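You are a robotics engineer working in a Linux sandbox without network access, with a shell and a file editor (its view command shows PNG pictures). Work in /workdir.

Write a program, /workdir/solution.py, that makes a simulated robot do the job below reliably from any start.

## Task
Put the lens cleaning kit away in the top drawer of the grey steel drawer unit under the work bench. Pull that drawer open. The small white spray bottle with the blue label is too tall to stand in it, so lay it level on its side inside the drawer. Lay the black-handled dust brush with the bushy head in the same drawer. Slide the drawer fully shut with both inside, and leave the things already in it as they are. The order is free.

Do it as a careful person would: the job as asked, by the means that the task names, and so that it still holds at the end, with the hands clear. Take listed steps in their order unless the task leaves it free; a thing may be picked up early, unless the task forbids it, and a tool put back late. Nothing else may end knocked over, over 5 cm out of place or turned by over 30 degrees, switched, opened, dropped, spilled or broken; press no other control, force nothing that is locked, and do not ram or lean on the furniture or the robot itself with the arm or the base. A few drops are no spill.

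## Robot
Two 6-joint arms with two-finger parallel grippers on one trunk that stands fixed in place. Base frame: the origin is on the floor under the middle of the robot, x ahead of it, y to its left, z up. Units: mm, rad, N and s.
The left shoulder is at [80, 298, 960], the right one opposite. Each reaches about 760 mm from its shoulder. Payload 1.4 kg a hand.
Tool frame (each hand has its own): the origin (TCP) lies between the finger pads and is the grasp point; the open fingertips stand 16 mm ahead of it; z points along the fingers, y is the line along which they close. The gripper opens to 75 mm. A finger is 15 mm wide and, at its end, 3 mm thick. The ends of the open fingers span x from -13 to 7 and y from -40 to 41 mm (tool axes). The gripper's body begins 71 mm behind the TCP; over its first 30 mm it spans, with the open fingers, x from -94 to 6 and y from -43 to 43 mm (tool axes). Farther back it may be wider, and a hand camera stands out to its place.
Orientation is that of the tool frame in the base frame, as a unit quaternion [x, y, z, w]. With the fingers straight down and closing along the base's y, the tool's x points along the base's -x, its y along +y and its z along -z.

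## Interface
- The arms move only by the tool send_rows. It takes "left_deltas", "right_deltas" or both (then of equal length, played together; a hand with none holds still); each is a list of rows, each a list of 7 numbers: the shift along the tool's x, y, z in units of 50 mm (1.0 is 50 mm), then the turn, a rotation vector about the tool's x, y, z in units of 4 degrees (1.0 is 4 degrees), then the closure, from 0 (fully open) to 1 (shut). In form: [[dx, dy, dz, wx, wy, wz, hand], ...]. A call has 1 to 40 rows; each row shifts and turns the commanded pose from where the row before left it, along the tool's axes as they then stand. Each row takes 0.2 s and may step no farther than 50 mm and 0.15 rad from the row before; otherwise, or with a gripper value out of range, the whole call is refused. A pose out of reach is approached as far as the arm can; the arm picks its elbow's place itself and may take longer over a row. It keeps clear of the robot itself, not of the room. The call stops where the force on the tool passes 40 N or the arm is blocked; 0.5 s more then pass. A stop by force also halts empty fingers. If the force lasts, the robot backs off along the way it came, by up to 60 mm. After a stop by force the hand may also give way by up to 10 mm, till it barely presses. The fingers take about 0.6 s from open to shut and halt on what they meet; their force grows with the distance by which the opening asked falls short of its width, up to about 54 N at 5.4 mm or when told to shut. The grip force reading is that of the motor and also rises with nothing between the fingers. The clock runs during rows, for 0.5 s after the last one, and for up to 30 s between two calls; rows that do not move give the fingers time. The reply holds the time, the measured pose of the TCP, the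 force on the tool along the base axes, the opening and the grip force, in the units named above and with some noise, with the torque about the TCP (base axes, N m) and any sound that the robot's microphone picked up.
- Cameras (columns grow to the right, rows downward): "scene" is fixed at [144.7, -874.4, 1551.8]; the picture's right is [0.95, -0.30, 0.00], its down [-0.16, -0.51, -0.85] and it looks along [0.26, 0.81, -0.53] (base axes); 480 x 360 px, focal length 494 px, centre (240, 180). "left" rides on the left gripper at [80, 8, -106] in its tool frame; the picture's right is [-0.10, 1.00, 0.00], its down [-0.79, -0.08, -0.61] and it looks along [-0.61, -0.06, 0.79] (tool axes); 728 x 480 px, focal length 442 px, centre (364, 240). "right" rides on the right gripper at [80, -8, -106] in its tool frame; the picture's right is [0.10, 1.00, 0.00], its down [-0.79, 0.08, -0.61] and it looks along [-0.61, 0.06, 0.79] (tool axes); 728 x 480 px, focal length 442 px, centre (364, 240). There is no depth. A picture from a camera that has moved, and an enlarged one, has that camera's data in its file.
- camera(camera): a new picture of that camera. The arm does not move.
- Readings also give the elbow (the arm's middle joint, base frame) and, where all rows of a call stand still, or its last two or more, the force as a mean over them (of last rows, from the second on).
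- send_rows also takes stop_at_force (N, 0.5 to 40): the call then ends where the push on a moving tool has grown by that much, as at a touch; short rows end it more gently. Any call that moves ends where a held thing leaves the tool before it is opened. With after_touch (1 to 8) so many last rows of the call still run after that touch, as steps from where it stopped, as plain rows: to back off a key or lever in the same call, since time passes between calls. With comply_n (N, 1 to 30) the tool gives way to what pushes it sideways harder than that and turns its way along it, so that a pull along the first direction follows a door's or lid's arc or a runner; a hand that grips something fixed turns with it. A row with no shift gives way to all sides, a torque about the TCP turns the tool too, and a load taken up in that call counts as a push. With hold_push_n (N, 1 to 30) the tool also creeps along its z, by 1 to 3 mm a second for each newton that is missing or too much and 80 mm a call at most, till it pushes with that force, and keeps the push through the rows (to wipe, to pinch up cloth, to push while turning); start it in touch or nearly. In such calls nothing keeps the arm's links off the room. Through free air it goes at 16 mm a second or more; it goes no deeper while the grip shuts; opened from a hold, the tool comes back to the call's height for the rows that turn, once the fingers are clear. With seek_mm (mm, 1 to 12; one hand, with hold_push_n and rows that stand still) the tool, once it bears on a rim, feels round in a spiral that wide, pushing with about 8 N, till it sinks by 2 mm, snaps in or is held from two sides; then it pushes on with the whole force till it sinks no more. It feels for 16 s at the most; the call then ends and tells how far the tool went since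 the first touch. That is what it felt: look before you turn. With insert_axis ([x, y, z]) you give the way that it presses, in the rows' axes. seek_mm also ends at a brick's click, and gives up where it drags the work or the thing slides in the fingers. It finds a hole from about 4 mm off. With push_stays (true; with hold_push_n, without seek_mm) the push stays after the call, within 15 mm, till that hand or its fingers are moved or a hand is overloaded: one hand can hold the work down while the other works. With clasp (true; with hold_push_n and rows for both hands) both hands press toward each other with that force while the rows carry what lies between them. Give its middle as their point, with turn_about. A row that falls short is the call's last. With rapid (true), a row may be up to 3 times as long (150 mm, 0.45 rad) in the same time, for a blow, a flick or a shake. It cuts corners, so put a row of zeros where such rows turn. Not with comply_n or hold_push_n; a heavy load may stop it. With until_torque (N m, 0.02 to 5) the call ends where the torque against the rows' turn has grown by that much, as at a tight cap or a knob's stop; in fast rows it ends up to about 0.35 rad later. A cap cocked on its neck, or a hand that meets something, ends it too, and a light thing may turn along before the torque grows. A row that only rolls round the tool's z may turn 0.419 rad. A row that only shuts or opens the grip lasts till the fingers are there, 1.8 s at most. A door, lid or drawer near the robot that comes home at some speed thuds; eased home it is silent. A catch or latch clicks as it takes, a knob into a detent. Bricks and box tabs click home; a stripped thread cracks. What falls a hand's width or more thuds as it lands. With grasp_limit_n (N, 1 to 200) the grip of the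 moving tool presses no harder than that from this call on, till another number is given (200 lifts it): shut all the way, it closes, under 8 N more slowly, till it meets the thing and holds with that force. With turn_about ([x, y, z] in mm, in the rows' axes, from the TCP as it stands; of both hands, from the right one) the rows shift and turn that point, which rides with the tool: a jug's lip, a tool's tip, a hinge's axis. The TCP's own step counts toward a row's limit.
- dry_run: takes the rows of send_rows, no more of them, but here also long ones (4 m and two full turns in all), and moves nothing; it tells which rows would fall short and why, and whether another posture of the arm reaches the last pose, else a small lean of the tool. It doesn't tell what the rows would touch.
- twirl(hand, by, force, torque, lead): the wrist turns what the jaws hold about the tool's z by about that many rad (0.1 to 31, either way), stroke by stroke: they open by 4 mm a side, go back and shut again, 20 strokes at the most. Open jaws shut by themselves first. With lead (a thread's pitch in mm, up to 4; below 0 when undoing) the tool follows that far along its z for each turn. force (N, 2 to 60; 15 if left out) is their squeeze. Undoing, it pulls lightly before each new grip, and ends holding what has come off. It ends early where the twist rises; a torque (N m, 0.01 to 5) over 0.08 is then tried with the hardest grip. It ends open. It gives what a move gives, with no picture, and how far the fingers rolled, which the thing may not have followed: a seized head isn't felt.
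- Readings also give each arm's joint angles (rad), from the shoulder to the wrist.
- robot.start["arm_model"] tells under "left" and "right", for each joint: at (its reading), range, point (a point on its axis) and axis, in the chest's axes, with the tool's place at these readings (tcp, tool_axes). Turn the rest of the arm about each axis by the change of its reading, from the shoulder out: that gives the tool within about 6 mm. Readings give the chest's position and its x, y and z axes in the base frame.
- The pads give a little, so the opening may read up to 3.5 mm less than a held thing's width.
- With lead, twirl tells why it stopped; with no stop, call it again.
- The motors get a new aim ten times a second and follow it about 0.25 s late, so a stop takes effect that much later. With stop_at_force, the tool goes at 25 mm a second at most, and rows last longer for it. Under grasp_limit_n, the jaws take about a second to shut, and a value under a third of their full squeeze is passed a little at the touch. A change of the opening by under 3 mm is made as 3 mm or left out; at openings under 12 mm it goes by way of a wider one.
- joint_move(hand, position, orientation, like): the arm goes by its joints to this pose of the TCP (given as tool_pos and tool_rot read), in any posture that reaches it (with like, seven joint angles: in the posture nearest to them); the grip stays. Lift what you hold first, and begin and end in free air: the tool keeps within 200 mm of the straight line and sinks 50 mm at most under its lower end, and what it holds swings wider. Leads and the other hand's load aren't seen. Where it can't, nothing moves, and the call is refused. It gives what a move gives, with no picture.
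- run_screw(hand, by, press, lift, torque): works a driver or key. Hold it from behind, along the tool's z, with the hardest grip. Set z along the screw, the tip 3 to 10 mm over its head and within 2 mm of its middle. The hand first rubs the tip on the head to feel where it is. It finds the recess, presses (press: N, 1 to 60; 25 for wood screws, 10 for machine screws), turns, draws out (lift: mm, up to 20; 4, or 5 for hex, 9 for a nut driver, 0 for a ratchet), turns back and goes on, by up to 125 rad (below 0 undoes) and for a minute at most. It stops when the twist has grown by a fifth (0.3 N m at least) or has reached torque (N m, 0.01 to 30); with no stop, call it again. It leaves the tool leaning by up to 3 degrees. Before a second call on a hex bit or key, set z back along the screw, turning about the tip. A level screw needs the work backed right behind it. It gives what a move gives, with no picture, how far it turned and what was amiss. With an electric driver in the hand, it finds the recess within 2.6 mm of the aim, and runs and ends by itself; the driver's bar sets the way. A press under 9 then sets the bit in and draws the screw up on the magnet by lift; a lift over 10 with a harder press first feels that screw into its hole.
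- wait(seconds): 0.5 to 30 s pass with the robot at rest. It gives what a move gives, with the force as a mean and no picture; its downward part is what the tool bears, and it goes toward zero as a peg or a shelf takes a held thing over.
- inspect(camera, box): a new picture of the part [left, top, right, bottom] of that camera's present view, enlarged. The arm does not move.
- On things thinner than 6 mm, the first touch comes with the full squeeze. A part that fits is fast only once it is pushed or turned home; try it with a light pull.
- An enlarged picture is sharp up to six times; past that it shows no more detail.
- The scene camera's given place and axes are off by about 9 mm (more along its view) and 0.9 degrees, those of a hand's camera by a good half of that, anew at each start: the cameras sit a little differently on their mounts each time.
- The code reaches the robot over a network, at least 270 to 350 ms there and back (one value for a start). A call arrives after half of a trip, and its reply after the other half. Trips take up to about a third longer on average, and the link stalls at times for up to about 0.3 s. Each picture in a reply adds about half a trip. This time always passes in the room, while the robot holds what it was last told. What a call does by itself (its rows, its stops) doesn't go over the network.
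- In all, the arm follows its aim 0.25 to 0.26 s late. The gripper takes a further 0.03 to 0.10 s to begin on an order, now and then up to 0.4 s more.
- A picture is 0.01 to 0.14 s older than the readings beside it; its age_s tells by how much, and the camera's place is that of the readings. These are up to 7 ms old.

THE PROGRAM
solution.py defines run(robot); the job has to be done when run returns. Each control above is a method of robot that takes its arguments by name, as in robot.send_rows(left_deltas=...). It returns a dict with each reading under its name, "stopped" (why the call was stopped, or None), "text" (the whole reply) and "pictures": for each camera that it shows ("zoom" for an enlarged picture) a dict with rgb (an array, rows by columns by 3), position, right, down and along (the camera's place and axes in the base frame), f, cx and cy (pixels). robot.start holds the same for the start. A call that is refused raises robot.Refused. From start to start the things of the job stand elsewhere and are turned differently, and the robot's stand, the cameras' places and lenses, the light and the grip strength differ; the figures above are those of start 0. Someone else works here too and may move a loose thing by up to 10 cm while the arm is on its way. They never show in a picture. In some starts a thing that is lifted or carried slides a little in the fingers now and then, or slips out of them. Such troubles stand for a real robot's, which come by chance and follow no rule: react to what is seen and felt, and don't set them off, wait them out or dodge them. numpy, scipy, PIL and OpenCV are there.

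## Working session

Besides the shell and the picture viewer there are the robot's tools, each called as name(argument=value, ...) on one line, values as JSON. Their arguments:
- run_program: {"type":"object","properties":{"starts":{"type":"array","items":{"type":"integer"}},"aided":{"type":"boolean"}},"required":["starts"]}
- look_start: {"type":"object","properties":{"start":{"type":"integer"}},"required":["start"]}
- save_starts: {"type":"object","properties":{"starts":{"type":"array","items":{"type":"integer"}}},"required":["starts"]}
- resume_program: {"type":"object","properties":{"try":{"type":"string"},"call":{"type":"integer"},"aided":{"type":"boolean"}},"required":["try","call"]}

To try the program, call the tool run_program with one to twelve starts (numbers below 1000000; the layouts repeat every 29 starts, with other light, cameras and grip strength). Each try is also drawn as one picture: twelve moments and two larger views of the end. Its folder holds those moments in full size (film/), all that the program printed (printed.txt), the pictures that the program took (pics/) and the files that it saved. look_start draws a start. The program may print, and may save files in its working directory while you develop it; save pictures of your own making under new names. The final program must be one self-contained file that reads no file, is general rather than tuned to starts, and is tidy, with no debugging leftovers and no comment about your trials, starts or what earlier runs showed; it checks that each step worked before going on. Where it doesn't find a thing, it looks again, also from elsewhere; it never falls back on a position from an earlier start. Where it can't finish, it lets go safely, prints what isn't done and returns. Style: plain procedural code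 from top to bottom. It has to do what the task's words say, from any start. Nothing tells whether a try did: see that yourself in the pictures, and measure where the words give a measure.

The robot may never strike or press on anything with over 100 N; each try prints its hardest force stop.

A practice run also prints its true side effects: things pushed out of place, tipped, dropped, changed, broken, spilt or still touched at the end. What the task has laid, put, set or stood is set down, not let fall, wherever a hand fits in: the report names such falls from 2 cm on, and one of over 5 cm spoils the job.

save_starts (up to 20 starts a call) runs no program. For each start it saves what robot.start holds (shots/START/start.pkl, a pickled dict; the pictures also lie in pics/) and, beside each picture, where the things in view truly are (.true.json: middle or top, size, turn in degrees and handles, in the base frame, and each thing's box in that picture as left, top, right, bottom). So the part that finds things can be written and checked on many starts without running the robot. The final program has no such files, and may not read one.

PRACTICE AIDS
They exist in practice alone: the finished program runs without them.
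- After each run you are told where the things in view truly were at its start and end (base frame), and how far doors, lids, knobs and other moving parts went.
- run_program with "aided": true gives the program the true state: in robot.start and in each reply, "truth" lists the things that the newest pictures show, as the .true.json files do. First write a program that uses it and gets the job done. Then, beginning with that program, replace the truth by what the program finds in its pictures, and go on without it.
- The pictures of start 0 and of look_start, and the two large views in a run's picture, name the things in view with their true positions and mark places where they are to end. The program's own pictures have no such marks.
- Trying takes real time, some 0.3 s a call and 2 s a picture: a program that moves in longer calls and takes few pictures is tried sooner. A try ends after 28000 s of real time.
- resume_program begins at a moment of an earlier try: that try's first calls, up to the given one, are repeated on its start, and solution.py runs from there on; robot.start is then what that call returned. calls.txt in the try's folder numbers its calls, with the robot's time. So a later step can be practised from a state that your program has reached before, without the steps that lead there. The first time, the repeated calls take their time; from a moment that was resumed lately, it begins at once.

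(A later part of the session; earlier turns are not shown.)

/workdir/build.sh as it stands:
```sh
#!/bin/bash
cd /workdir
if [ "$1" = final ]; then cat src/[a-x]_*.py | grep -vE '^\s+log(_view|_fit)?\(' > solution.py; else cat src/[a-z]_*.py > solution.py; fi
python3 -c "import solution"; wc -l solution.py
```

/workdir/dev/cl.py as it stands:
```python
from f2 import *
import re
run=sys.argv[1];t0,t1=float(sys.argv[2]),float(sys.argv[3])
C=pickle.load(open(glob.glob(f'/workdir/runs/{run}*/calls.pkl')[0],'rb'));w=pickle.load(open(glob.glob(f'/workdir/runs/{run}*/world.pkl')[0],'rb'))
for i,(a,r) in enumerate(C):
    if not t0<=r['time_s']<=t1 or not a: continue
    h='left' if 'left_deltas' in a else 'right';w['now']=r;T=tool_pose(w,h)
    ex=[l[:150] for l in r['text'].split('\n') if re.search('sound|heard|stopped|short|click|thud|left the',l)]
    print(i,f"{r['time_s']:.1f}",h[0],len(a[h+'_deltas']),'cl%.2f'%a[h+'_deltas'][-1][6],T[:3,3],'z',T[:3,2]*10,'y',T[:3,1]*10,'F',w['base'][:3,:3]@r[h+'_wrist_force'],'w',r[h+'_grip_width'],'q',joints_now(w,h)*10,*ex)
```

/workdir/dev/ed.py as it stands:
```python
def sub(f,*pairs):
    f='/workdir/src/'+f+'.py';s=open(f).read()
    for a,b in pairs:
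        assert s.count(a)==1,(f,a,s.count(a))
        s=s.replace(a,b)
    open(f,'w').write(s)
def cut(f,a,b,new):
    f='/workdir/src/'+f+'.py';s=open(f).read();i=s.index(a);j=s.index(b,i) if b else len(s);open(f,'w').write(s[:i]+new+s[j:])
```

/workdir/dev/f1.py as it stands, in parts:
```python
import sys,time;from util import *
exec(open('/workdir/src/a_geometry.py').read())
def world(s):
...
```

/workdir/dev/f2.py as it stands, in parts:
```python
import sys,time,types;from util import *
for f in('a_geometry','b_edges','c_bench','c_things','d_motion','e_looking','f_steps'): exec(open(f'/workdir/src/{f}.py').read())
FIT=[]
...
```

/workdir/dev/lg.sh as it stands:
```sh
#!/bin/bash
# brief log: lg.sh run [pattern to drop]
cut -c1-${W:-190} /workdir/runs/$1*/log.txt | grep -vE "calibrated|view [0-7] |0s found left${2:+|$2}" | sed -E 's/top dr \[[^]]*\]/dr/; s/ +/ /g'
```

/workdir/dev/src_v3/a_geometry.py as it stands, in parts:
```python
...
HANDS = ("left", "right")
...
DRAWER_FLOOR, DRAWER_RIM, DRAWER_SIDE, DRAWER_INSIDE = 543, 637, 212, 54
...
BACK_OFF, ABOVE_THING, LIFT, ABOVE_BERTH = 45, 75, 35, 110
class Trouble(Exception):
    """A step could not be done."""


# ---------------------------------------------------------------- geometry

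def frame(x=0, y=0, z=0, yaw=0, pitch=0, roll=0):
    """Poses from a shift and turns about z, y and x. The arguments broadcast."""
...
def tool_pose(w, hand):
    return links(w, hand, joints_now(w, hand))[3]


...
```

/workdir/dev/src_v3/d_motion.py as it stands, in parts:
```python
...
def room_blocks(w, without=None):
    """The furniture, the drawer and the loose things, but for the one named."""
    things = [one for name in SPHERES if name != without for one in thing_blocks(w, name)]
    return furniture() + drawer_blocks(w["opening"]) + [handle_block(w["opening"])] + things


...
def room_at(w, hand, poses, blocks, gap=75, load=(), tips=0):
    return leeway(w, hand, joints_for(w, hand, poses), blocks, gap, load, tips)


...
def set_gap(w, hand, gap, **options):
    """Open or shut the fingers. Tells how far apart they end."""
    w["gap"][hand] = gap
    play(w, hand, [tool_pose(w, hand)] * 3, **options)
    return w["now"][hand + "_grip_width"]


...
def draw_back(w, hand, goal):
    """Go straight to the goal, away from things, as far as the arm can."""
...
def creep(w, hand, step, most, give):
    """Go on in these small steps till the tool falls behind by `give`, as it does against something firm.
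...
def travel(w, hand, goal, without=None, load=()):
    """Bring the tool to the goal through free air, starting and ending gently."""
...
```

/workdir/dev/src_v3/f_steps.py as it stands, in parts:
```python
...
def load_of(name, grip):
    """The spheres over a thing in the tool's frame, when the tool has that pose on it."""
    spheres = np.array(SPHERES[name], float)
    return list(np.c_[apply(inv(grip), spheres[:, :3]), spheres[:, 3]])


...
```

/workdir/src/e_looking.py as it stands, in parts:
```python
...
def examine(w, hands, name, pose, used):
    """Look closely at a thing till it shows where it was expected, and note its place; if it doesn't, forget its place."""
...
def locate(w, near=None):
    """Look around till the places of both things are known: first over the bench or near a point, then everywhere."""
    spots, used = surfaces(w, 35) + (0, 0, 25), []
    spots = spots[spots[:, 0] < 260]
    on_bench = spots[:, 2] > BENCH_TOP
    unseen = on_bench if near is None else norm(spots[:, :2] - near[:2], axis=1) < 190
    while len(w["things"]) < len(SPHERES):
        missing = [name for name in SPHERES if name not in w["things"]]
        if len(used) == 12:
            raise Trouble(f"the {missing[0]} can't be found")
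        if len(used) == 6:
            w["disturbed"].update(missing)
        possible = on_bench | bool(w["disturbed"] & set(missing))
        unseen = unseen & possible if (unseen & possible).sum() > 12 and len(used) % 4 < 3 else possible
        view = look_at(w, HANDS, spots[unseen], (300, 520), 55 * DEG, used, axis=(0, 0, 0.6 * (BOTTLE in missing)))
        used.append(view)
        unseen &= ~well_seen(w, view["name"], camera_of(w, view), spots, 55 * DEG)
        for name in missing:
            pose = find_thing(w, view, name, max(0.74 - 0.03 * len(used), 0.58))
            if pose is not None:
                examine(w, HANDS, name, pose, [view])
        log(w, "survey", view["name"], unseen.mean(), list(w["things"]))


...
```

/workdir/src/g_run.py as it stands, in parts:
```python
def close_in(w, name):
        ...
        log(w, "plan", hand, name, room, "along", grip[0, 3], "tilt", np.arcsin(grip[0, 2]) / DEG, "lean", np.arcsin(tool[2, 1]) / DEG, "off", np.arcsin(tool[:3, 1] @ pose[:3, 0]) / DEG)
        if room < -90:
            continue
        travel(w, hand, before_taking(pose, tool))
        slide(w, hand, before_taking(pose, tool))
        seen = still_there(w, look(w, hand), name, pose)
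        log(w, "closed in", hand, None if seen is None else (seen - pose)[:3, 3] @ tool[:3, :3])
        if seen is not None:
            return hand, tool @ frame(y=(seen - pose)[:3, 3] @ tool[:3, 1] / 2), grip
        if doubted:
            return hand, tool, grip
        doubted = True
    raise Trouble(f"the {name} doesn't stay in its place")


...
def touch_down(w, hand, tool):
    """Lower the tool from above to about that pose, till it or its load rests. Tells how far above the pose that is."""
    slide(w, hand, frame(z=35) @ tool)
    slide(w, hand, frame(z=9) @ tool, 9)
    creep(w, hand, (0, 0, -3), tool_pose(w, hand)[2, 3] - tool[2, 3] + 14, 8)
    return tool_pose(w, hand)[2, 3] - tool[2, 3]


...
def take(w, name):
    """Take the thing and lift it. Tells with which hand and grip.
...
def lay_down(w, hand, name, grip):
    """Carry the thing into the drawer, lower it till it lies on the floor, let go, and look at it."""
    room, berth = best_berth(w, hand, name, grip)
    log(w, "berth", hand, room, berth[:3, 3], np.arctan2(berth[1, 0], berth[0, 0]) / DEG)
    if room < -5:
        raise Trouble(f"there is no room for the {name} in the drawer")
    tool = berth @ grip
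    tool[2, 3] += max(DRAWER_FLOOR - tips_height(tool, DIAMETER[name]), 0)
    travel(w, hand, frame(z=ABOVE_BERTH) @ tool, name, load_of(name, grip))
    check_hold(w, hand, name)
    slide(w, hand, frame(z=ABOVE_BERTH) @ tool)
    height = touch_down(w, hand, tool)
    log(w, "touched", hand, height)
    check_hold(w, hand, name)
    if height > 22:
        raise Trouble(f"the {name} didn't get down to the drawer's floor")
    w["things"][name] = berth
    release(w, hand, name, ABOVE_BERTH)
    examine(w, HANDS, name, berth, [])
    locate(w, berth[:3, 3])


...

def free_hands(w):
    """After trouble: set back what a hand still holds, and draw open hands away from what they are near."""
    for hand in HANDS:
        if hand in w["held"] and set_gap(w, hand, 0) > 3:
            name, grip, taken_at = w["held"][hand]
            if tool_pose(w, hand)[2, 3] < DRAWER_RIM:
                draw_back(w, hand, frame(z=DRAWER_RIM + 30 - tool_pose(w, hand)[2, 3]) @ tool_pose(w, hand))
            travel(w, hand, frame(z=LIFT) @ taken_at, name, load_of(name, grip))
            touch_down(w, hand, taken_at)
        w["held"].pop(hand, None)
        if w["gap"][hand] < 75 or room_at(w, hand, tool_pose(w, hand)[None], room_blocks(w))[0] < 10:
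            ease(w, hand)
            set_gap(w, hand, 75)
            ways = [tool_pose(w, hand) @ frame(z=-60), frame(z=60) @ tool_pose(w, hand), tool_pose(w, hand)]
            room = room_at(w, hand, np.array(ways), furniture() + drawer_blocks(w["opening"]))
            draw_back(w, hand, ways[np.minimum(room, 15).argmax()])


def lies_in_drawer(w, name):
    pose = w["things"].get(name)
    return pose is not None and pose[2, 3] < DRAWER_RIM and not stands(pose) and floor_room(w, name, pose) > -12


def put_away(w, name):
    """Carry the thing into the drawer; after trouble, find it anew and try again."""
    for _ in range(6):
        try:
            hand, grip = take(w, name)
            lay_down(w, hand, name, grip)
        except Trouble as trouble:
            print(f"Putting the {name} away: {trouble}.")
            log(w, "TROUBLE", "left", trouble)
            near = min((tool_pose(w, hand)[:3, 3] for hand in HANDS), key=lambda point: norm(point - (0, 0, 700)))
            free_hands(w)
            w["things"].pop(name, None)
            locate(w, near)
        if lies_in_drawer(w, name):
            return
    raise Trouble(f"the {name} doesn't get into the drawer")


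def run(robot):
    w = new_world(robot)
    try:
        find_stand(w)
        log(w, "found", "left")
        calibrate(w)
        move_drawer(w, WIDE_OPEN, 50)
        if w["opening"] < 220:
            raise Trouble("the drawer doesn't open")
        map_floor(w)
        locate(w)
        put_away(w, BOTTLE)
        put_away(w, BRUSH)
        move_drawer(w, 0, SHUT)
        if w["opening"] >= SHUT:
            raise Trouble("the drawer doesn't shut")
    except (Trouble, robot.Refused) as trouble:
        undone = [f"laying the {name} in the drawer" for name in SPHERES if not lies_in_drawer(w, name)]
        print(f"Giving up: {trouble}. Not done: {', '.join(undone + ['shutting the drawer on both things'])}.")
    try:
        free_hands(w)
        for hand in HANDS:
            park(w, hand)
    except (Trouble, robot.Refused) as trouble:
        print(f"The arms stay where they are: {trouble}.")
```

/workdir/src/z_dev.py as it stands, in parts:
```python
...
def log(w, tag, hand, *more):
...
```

```bash
cd /workdir/dev && python3 cl.py 016_start23 296 311 | cut -c1-170; echo; python3 cl.py 016_start23 365 386 | cut -c1-170; grep -h "touched" ../runs/016*/log.txt | awk '{print $4}' | tr '\n' ' '; grep -h "stand error" ../runs/016*/log.txt | awk 'NR%2==0' | sed -E 's/ +/ /g'
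```

```text
79 296.8 l 28 cl0.00 [  92.5 -181.3  831.1] z [ 4.5  4.9 -7.5] y [-8.9  2.7 -3.6] F [-6.7 -3.4  1.3] w 74.8 q [-10.6  10.   10.4   3.5   2.6  -9.3]
80 297.8 l 1 cl0.00 [  91.8 -178.2  824.9] z [ 4.5  4.9 -7.5] y [-8.9  2.6 -3.6] F [-9.  -4.4  1.1] w 74.8 q [-10.6  10.1  10.5   3.3   2.5  -9.3]
81 299.8 l 2 cl0.28 [  96.9 -172.7  815.1] z [ 4.4  4.9 -7.5] y [-9.   2.6 -3.6] F [-9.3 -5.4  1.1] w 53.7 q [-10.5  10.7   9.9   3.5   2.5  -9.3]
82 301.0 l 2 cl0.28 [ 103.8 -165.4  809.6] z [ 4.4  4.9 -7.5] y [-9.   2.5 -3.6] F [-12.1  -6.1  -0.2] w 53.7 q [-10.5  11.3   8.9   3.8   2.5  -9.3]
83 302.2 l 2 cl0.28 [ 111.2 -159.4  802.8] z [ 4.4  4.9 -7.6] y [-9.   2.6 -3.6] F [-15.8  -7.5   1.4] w 53.7 q [-10.4  12.    7.6   4.4   2.5  -9.2]
84 303.3 l 1 cl0.28 [ 112.7 -157.8  795.4] z [ 4.4  4.9 -7.6] y [-9.   2.6 -3.6] F [ 9.5  4.2 -0.1] w 53.7 q [-10.4  12.3   7.4   4.3   2.4  -9.2]
85 304.3 l 1 cl0.28 [ 103.9 -162.6  772.6] z [ 4.2  4.7 -7.8] y [-9.1  2.5 -3.3] F [ 8.8  2.5 -1.2] w 53.7 q [-10.4  12.3   8.1   4.    2.4  -9.2]
86 305.6 l 2 cl0.28 [ 108.3 -160.4  778.2] z [ 4.3  4.8 -7.6] y [-9.   2.5 -3.5] F [ 2.7  0.6 -1.6] w 53.7 q [-10.4  12.3   8.1   3.7   2.4  -9.2]
87 306.7 l 1 cl0.28 [ 109.9 -159.6  779.9] z [ 4.4  4.9 -7.5] y [-9.   2.6 -3.6] F [ 6.2  2.6 -2.5] w 53.7 q [-10.4  12.2   8.2   3.6   2.5  -9.2]
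88 307.9 l 2 cl0.28 [ 112.1 -159.4  780.5] z [ 4.5  4.9 -7.5] y [-8.9  2.6 -3.7] F [ 6.2  3.1 -1.4] w 53.7 q [-10.4  12.3   8.2   3.5   2.5  -9.2]
89 309.2 l 2 cl0.28 [ 112.6 -158.5  779.8] z [ 4.5  4.9 -7.4] y [-8.9  2.6 -3.7] F [-0.  -0.7 -0.1] w 53.7 q [-10.4  12.3   8.2   3.3   2.4  -9.2]
90 310.4 l 2 cl0.28 [ 113.1 -157.8  780. ] z [ 4.5  4.9 -7.4] y [-8.9  2.6 -3.7] F [ 6.1  2.2 -0.8] w 53.7 q [-10.4  12.3   8.1   3.4   2.4  -9.2]

100 365.3 l 18 cl0.00 [  92.8 -179.8  827.7] z [ 4.4  4.8 -7.6] y [-9.   2.5 -3.6] F [-0.8 -0.1  0.8] w 74.8 q [-10.6  10.2  10.2   3.7   2.5  -9.4]
101 366.3 l 1 cl0.00 [  94.5 -178.7  828.3] z [ 4.4  4.9 -7.5] y [-9.   2.6 -3.6] F [-4.4 -1.8  1.1] w 74.8 q [-10.6  10.2  10.2   3.6   2.6  -9.4]
102 368.3 l 2 cl0.28 [  99.6 -174.2  815.9] z [ 4.5  4.9 -7.5] y [-8.9  2.6 -3.6] F [-12.9  -6.2   1.1] w 53.7 q [-10.6  10.7   9.8   3.5   2.5  -9.3]
103 369.6 l 2 cl0.28 [ 108.9 -168.   812.4] z [ 4.4  4.9 -7.5] y [-9.   2.6 -3.6] F [-12.7  -6.3   1. ] w 53.7 q [-10.5  11.4   8.4   4.1   2.5  -9.3]
104 370.9 l 2 cl0.28 [ 112.8 -161.1  801.8] z [ 4.4  4.9 -7.6] y [-9.   2.5 -3.6] F [-10.9  -5.8   1.5] w 53.7 q [-10.5  12.1   7.5   4.4   2.5  -9.3]
105 371.9 l 1 cl0.28 [ 113.6 -160.9  797.9] z [ 4.4  4.9 -7.6] y [-9.   2.5 -3.6] F [-1.3 -0.5  1.1] w 53.7 q [-10.5  12.2   7.5   4.4   2.5  -9.3]
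106 373.1 l 2 cl0.28 [ 113.  -161.6  783. ] z [ 4.4  4.9 -7.6] y [-9.   2.5 -3.6] F [1.8 0.2 1.8] w 53.7 q [-10.5  12.4   7.7   4.    2.5  -9.3]
107 374.2 l 1 cl0.28 [ 110.4 -161.1  772.7] z [ 4.4  4.8 -7.6] y [-9.   2.6 -3.6] F [-5.2 -3.2  2.3] w 53.7 q [-10.4  12.4   8.    3.6   2.4  -9.2]
108 375.4 l 2 cl0.28 [ 110.7 -160.6  772.2] z [ 4.4  4.8 -7.6] y [-9.   2.6 -3.6] F [-1.6 -1.8  1.1] w 53.7 q [-10.4  12.4   8.    3.6   2.4  -9.2]
109 376.6 l 2 cl0.28 [ 110.9 -161.   771.4] z [ 4.4  4.8 -7.6] y [-9.   2.6 -3.6] F [-9.7 -5.8  4.2] w 53.7 q [-10.4  12.5   8.    3.6   2.4  -9.2]
110 377.9 l 2 cl0.28 [ 110.7 -160.9  771.2] z [ 4.4  4.8 -7.6] y [-9.   2.6 -3.6] F [-10.   -5.9   3.4] w 53.7 q [-10.4  12.5   8.    3.6   2.4  -9.2]
111 379.1 l 2 cl0.28 [ 111.1 -160.9  771.4] z [ 4.4  4.8 -7.6] y [-9.   2.6 -3.6] F [ 1.2 -1.6  3.2] w 53.7 q [-10.4  12.5   8.    3.6   2.4  -9.2]
112 381.1 l 6 cl0.77 [ 113.5 -158.5  765.9] z [ 4.5  4.8 -7.5] y [-8.9  2.7 -3.7] F [-3.9 -3.1  3.6] w 18.7 q [-10.4  12.6   8.1   3.2   2.3  -9.2]
113 382.8 l 3 cl1.00 [ 117.  -157.4  764.8] z [ 4.7  4.9 -7.4] y [-8.8  2.7 -3.8] F [-3.6 -1.3  2.9] w 13.3 q [-10.4  12.7   8.1   2.9   2.3  -9.2]
114 385.1 l 2 cl1.00 [ 114.1 -159.2  767.7] z [ 4.6  4.8 -7.5] y [-8.9  2.7 -3.7] F [-1.  -1.  -2.3] w 13.3 q [-10.4  12.6   8.1   3.2   2.3  -9.1]
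-2.7 -2.8 -1.1 3.5 -5.4 0.8 -2.7 -1.0 -1.7 -1.0 -1.9 -0.9 -4.7 -3.0 -1.3 0.1 -1.8 0.7 -3.2 -0.4 2.0 -2.8 -0.4 -1.2 -0.1 13.4 4.8 4.0 11.6 -2.5 1.4 -1.4 -5.1 -2.2  stand error [ 2.9 -2.8] -0.0 error [-0.3 -0.2 0.9 -2.9 1.1 1.2 -8.8 -3.1 1. ] [ 0.3 0.1 0. 4.4 -2.1 -2.5 9.3 2.3 -2.5]
 stand error [ 1.9 -4.7] -0.1 error [ 0.3 -0.2 0.6 -0.2 -0.9 1.8 3. 4.1 -1.3] [ 0.6 -0.1 0.3 -4.6 -0.9 -0.4 -16.4 -0.3 -1.5]
 stand error [ 2.9 -5.8] -0.5 error [-0. -0.1 0.2 -0.7 1.9 0.7 -5.1 0.7 -1.8] [ 0.5 0.3 -0.2 -2.5 -1.4 0.4 -7.7 1.8 -1.5]
 stand error [-1.3 -1.3] 0.7 error [ 0.2 -0.1 -0.2 -1.9 -0.4 2.4 -8.7 0.5 -1.4] [ 0.1 0.4 0.3 0.1 -2.3 -1.1 -1.3 2.7 -0.4]
 stand error [-1.1 -5.9] -0.1 error [ -1.1 -1. 0.4 -3.3 3. 3.3 -12.5 -2.6 -2.6] [ 0.8 -0. 0.7 2.1 -1.9 0.6 12.2 6.7 -0.2]
 stand error [ 3.3 -5. ] 0.0 error [-0.6 -0.1 0.1 -1.8 2.8 -3. -7.8 4.7 -1.4] [ 0.5 -0. 0.1 -1.3 -1.7 -1.8 -3.2 3.8 -2. ]
 stand error [ 1.3 -0. ] 0.5 error [-0.4 -0.3 0.3 -0.7 3.1 6.9 -0.4 -6.5 -3.8] [ 0.7 -0.3 0.9 3.2 -1.9 1.1 16.2 0.7 -1.3]
 stand error [2.8 1.4] 0.6 error [ 0.3 -0.1 0.4 2.1 -1.4 -0.2 9.3 2.6 -3.2] [ 0.3 0.1 0.3 -0.8 -1.8 0.3 -3.9 -0.6 -0.3]
 stand error [-1.6 -5.3] 0.1 error [ 0.8 -0.2 -0.1 1.5 -3.6 0.9 2. 2.6 -3.5] [ 0.4 0. -0.3 -0.5 -0.4 -2.2 -2.6 -1.2 -2.9]
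 stand error [-5.8 2.1] 0.1 error [ 0.2 0.2 0.2 3. -0.4 3.6 11.1 -5.9 -3.1] [ -0. 0.3 0.3 -4.5 -0.9 0.2 -19.3 -5.7 2.2]
 stand error [-1.2 -0.5] -0.0 error [ 0.2 -0.2 0.3 -2.7 -0.2 1.4 -10.4 0.9 -2.4] [-0.5 -0.6 0.8 -0.3 1.1 -0.4 2.8 -0.4 -1.8]
 stand error [-0.1 -2.7] -0.0 error [-0.2 0.2 0.8 0.4 1.9 -0.7 4.7 -0.6 -0.3] [-0.4 -0.1 0.6 -0.8 1.2 -1.5 -0.9 -0.9 0.5]
```

```bash
cd /workdir/dev && export OMP_NUM_THREADS=1 && ./lg.sh 016_start24 "fit" | cut -c1-150 | grep -B10 -A3 "touched .* 11.6"; cat > e.py <<'E'
exec(open('ed.py').read())
sub('a_geometry',('''    """A step could not be done."""
''','''    """A step could not be done."""


class Lost(Exception):
    """A thing is nowhere to be seen."""
'''))
sub('e_looking',('''raise Trouble(f"the {missing[0]} can't be found")''','''raise Lost(f"the {missing[0]} can't be found")'''))
sub('g_run',('''    creep(w, hand, (0, 0, -3), tool_pose(w, hand)[2, 3] - tool[2, 3] + 14, 8)
    return tool_pose(w, hand)[2, 3] - tool[2, 3]
''','''    for plausible in (4, 9, np.inf):
        creep(w, hand, (0, 0, -3), tool_pose(w, hand)[2, 3] - tool[2, 3] + 14, 8 if plausible == 4 else 5)
        height = tool_pose(w, hand)[2, 3] - tool[2, 3]
        if height < plausible:
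            return height
'''),
('''    """Lower the tool from above to about that pose, till it or its load rests. Tells how far above the pose that is."""
''','''    """Lower the tool from above to about that pose, till it or its load rests. Tells how far above the pose that is.

    An early halt may be the joints' friction, so it is tested by pressing on a little.
    """
'''),
('''    examine(w, HANDS, name, berth, [])
    locate(w, berth[:3, 3])
''','''    examine(w, HANDS, name, berth, [])
'''),
('''    except (Trouble, robot.Refused) as trouble:
        undone''','''    except (Trouble, Lost, robot.Refused) as trouble:
        undone'''))
cut('g_run','def free_hands','        if w["gap"][hand] < 75','''def set_back(w, hand):
    """Lower what a hand holds, however it hangs in the fingers, till it rests where it was taken."""
    name, grip, taken_at = w["held"][hand]
    if norm((tool_pose(w, hand) - taken_at)[:2, 3]) > 30:
        if tool_pose(w, hand)[2, 3] < DRAWER_RIM:
            draw_back(w, hand, frame(z=DRAWER_RIM + 30 - tool_pose(w, hand)[2, 3]) @ tool_pose(w, hand))
        above = frame(z=np.array((90, 60, LIFT))) @ taken_at
        room = room_at(w, hand, above, room_blocks(w, name))
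        travel(w, hand, above[np.minimum(room, 5).argmax()], name, load_of(name, grip))
    for _ in range(2):
        creep(w, hand, (0, 0, -4), tool_pose(w, hand)[2, 3] - taken_at[2, 3] + 10, 7)


def free_hands(w):
    """After trouble: set back what a hand still holds, and draw open hands away from what they are near."""
    for hand in HANDS:
        if hand in w["held"] and set_gap(w, hand, 0) > 3:
            set_back(w, hand)
        w["held"].pop(hand, None)
''')
cut('g_run','def put_away','def run(','''def put_away(w, name):
    """Carry the thing into the drawer; after trouble, find it anew and try again."""
    near = None
    for tries_left in range(7, -1, -1):
        try:
            free_hands(w)
            locate(w, near)
            if lies_in_drawer(w, name):
                return
            if tries_left:
                hand, grip = take(w, name)
                lay_down(w, hand, name, grip)
        except Trouble as trouble:
            print(f"Putting the {name} away: {trouble}.")
            log(w, "TROUBLE", "left", trouble)
            w["things"].pop(name, None)
        near = min((tool_pose(w, hand)[:3, 3] for hand in HANDS), key=lambda point: norm(point - (0, 0, 700)))
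    raise Trouble(f"the {name} doesn't get into the drawer")


''')
sub('g_run',('''        locate(w)
        put_away''','''        put_away'''))
E
python3 e.py; cd ..; ./build.sh
```

```text
212s examined left spray bottle [ 1.2 -1.9 -0.3] F [-1.2 2.7 1.8] w 75.0
212s plan left spray bottle 13.6 along 0.0 tilt -32.0 lean -0.0 off 0.0 F [-1.2 2.7 1.8] w 75.0
 view 16 left dr 313.2 lens c [109.2 155.8 801. ] 0 dust b [146.2 -30.9 756. ] 0
221s closed in left [-2.1 -1.3 8.2] F [-6.2 3.2 0.8] w 75.0
234s gripped left [ 0.1 0.4 -1.7] F [-0.6 0.8 1.6] w 39.2
238s berth left 11.4 [-97. 10. 563.] 157.5 F [-1.1 0.4 -3.6] w 39.2
268s creep left 0.7 2.3 F [1.8 5.5 5.7] w 39.0
270s creep left 1.6 4.4 F [1.5 6.1 5.9] w 39.0
271s creep left 2.9 6.1 F [ 4. 10.3 9.2] w 39.0
272s creep left 3.1 8.9 F [0.8 4.2 6.6] w 39.0
272s touched left 11.6 F [0.8 4.2 6.6] w 39.0
 view 17 left dr 313.2 lens c [-81.3 -0.1 563. ] 90 dust b [146.2 -30.9 756. ] 0
289s examined left spray bottle [12.7 -9.5 0.3] F [-2. -4.3 -2.1] w 75.0
 view 18 left dr 313.2 lens c [-81.3 -0.1 563. ] 90 dust b [146.2 -30.9 756. ] 0
1654 solution.py
```

```bash
cd /workdir/dev && cat > tb.py <<'E'
import glob,re,sys
for f in sorted(sum((glob.glob(f'/workdir/runs/{r}*/log.txt') for r in sys.argv[1:]),[])):
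    name=None;out=f.split('/')[3];fits=[]
    for l in open(f):
        l=re.sub(' +',' ',l).replace('[ ','[').replace(' ]',']')
        if ' fit ' in l: fits.append(l.split()[-2])
        if ' plan ' in l: name=l.split()[3];out+=f' | {name} t{l.split()[9][:-2]} l{l.split()[11][:-2]}'
        if 'closed in' in l: out+=' '+l.split(' F ')[0].split(maxsplit=4)[4]+' '+fits[-2]
        if 'touched' in l: out+=' T'+l.split()[3]
        if 'gripped' in l and name: out+=' w'+l.split(' w ')[1].split()[0]
        if 'TROUBLE' in l: out+=' TROUBLE'
        if 'stroke' in l: name=None
    print(out)
E
python3 tb.py 016
```

```text
016_start0 | spray t-32 l-0 None 0.26 | spray t-32 l-0 None 0.47 w39.0 T-2.7 | dust t-24 l-7 [1.9 -1.3 -0.4] 0.91 T-2.8 w13.1 T-1.1
016_start13 | spray t-20 l0 [-2.5 -1.7 4.5] 0.65 w39.1 T3.5 | dust t36 l0 [0.5 -6.8 -0.2] 0.95 T-5.4 w13.3 T0.8
016_start15 | spray t-25 l0 [-1.3 -1.1 3.1] 0.55 w38.9 TROUBLE
016_start16 | spray t-32 l-0 [0.2 -0.2 0.3] 0.79 w39.4 T-2.7 | dust t0 l0 None 0.04 | dust t-0 l0 [-5.1 2.4 0.3] 0.91 T-1.0 w13.3 T-1.7
016_start17 | spray t-20 l-0 [1.6 0.5 -3.3] 0.39 w38.7 T-1.0 | dust t-12 l14 [-3.8 -6.2 -0.9] 0.97 T-1.9 w13.3 T-0.9
016_start18 | spray t-32 l0 [-1.9 -2. 5.1] 0.68 w38.4 T-4.7 | dust t-36 l0 [1.8 -0.9 0.1] 0.76 T-3.0 w13.1 T-1.3
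016_start20 | spray t-32 l-0 None 0.35 | spray t-32 l-0 [-2.8 -0.4 3.] 0.47 w39.1 T0.1 | dust t0 l21 [1.9 1.6 0.7] 0.95 T-1.8 w14.1 T0.7
016_start21 | spray t-20 l0 [2.5 -2.2 -7.4] 0.68 w39.0 T-3.2 | dust t-24 l21 [-4. -1. 1.] 0.92 T-0.4 w13.3 T2.0
016_start22 | spray t-20 l-0 [0.3 2.9 -2.1] 0.66 w38.8 T-2.8 | dust t0 l-0 [-1.9 -2.8 -0.1] 0.97 T-0.4 w13.8 T-1.2
016_start23 | spray t-20 l0 [-2. -2.5 5.3] 0.83 w39.1 T-0.1 | dust t-36 l-21 [-7.8 -3.2 6.7] 0.82 T13.4 TROUBLE | dust t-36 l-21 [-6.1 -2.7 5.4] 0.84 T4.8 w13.3 T4.0
016_start24 | spray t-32 l-0 [-2.1 -1.3 8.2] 0.56 w39.2 T11.6 | dust t0 l21 [-1.5 0.1 0.5] 0.98 T-2.5 w13.2 T1.4
016_start9 | spray t-20 l0 [1. 3.1 -1.9] 0.76 w39.3 T-1.4 | dust t-24 l0 [-1.7 -3.8 1.2] 0.93 T-5.1 w13.3 T-2.2
```

```bash
cd /workdir/dev && cat > e.py <<'E'
exec(open('ed.py').read())
sub('g_run',('''            return hand, tool @ frame(y=(seen - pose)[:3, 3] @ tool[:3, 1] / 2), grip
''','''            halfway = frame(*(seen - pose)[:2, 3] / 2)
            w["things"][name] = halfway @ pose
            return hand, halfway @ tool, grip
'''))
E
python3 e.py; cd ..; ./build.sh
```

```text
1656 solution.py
```

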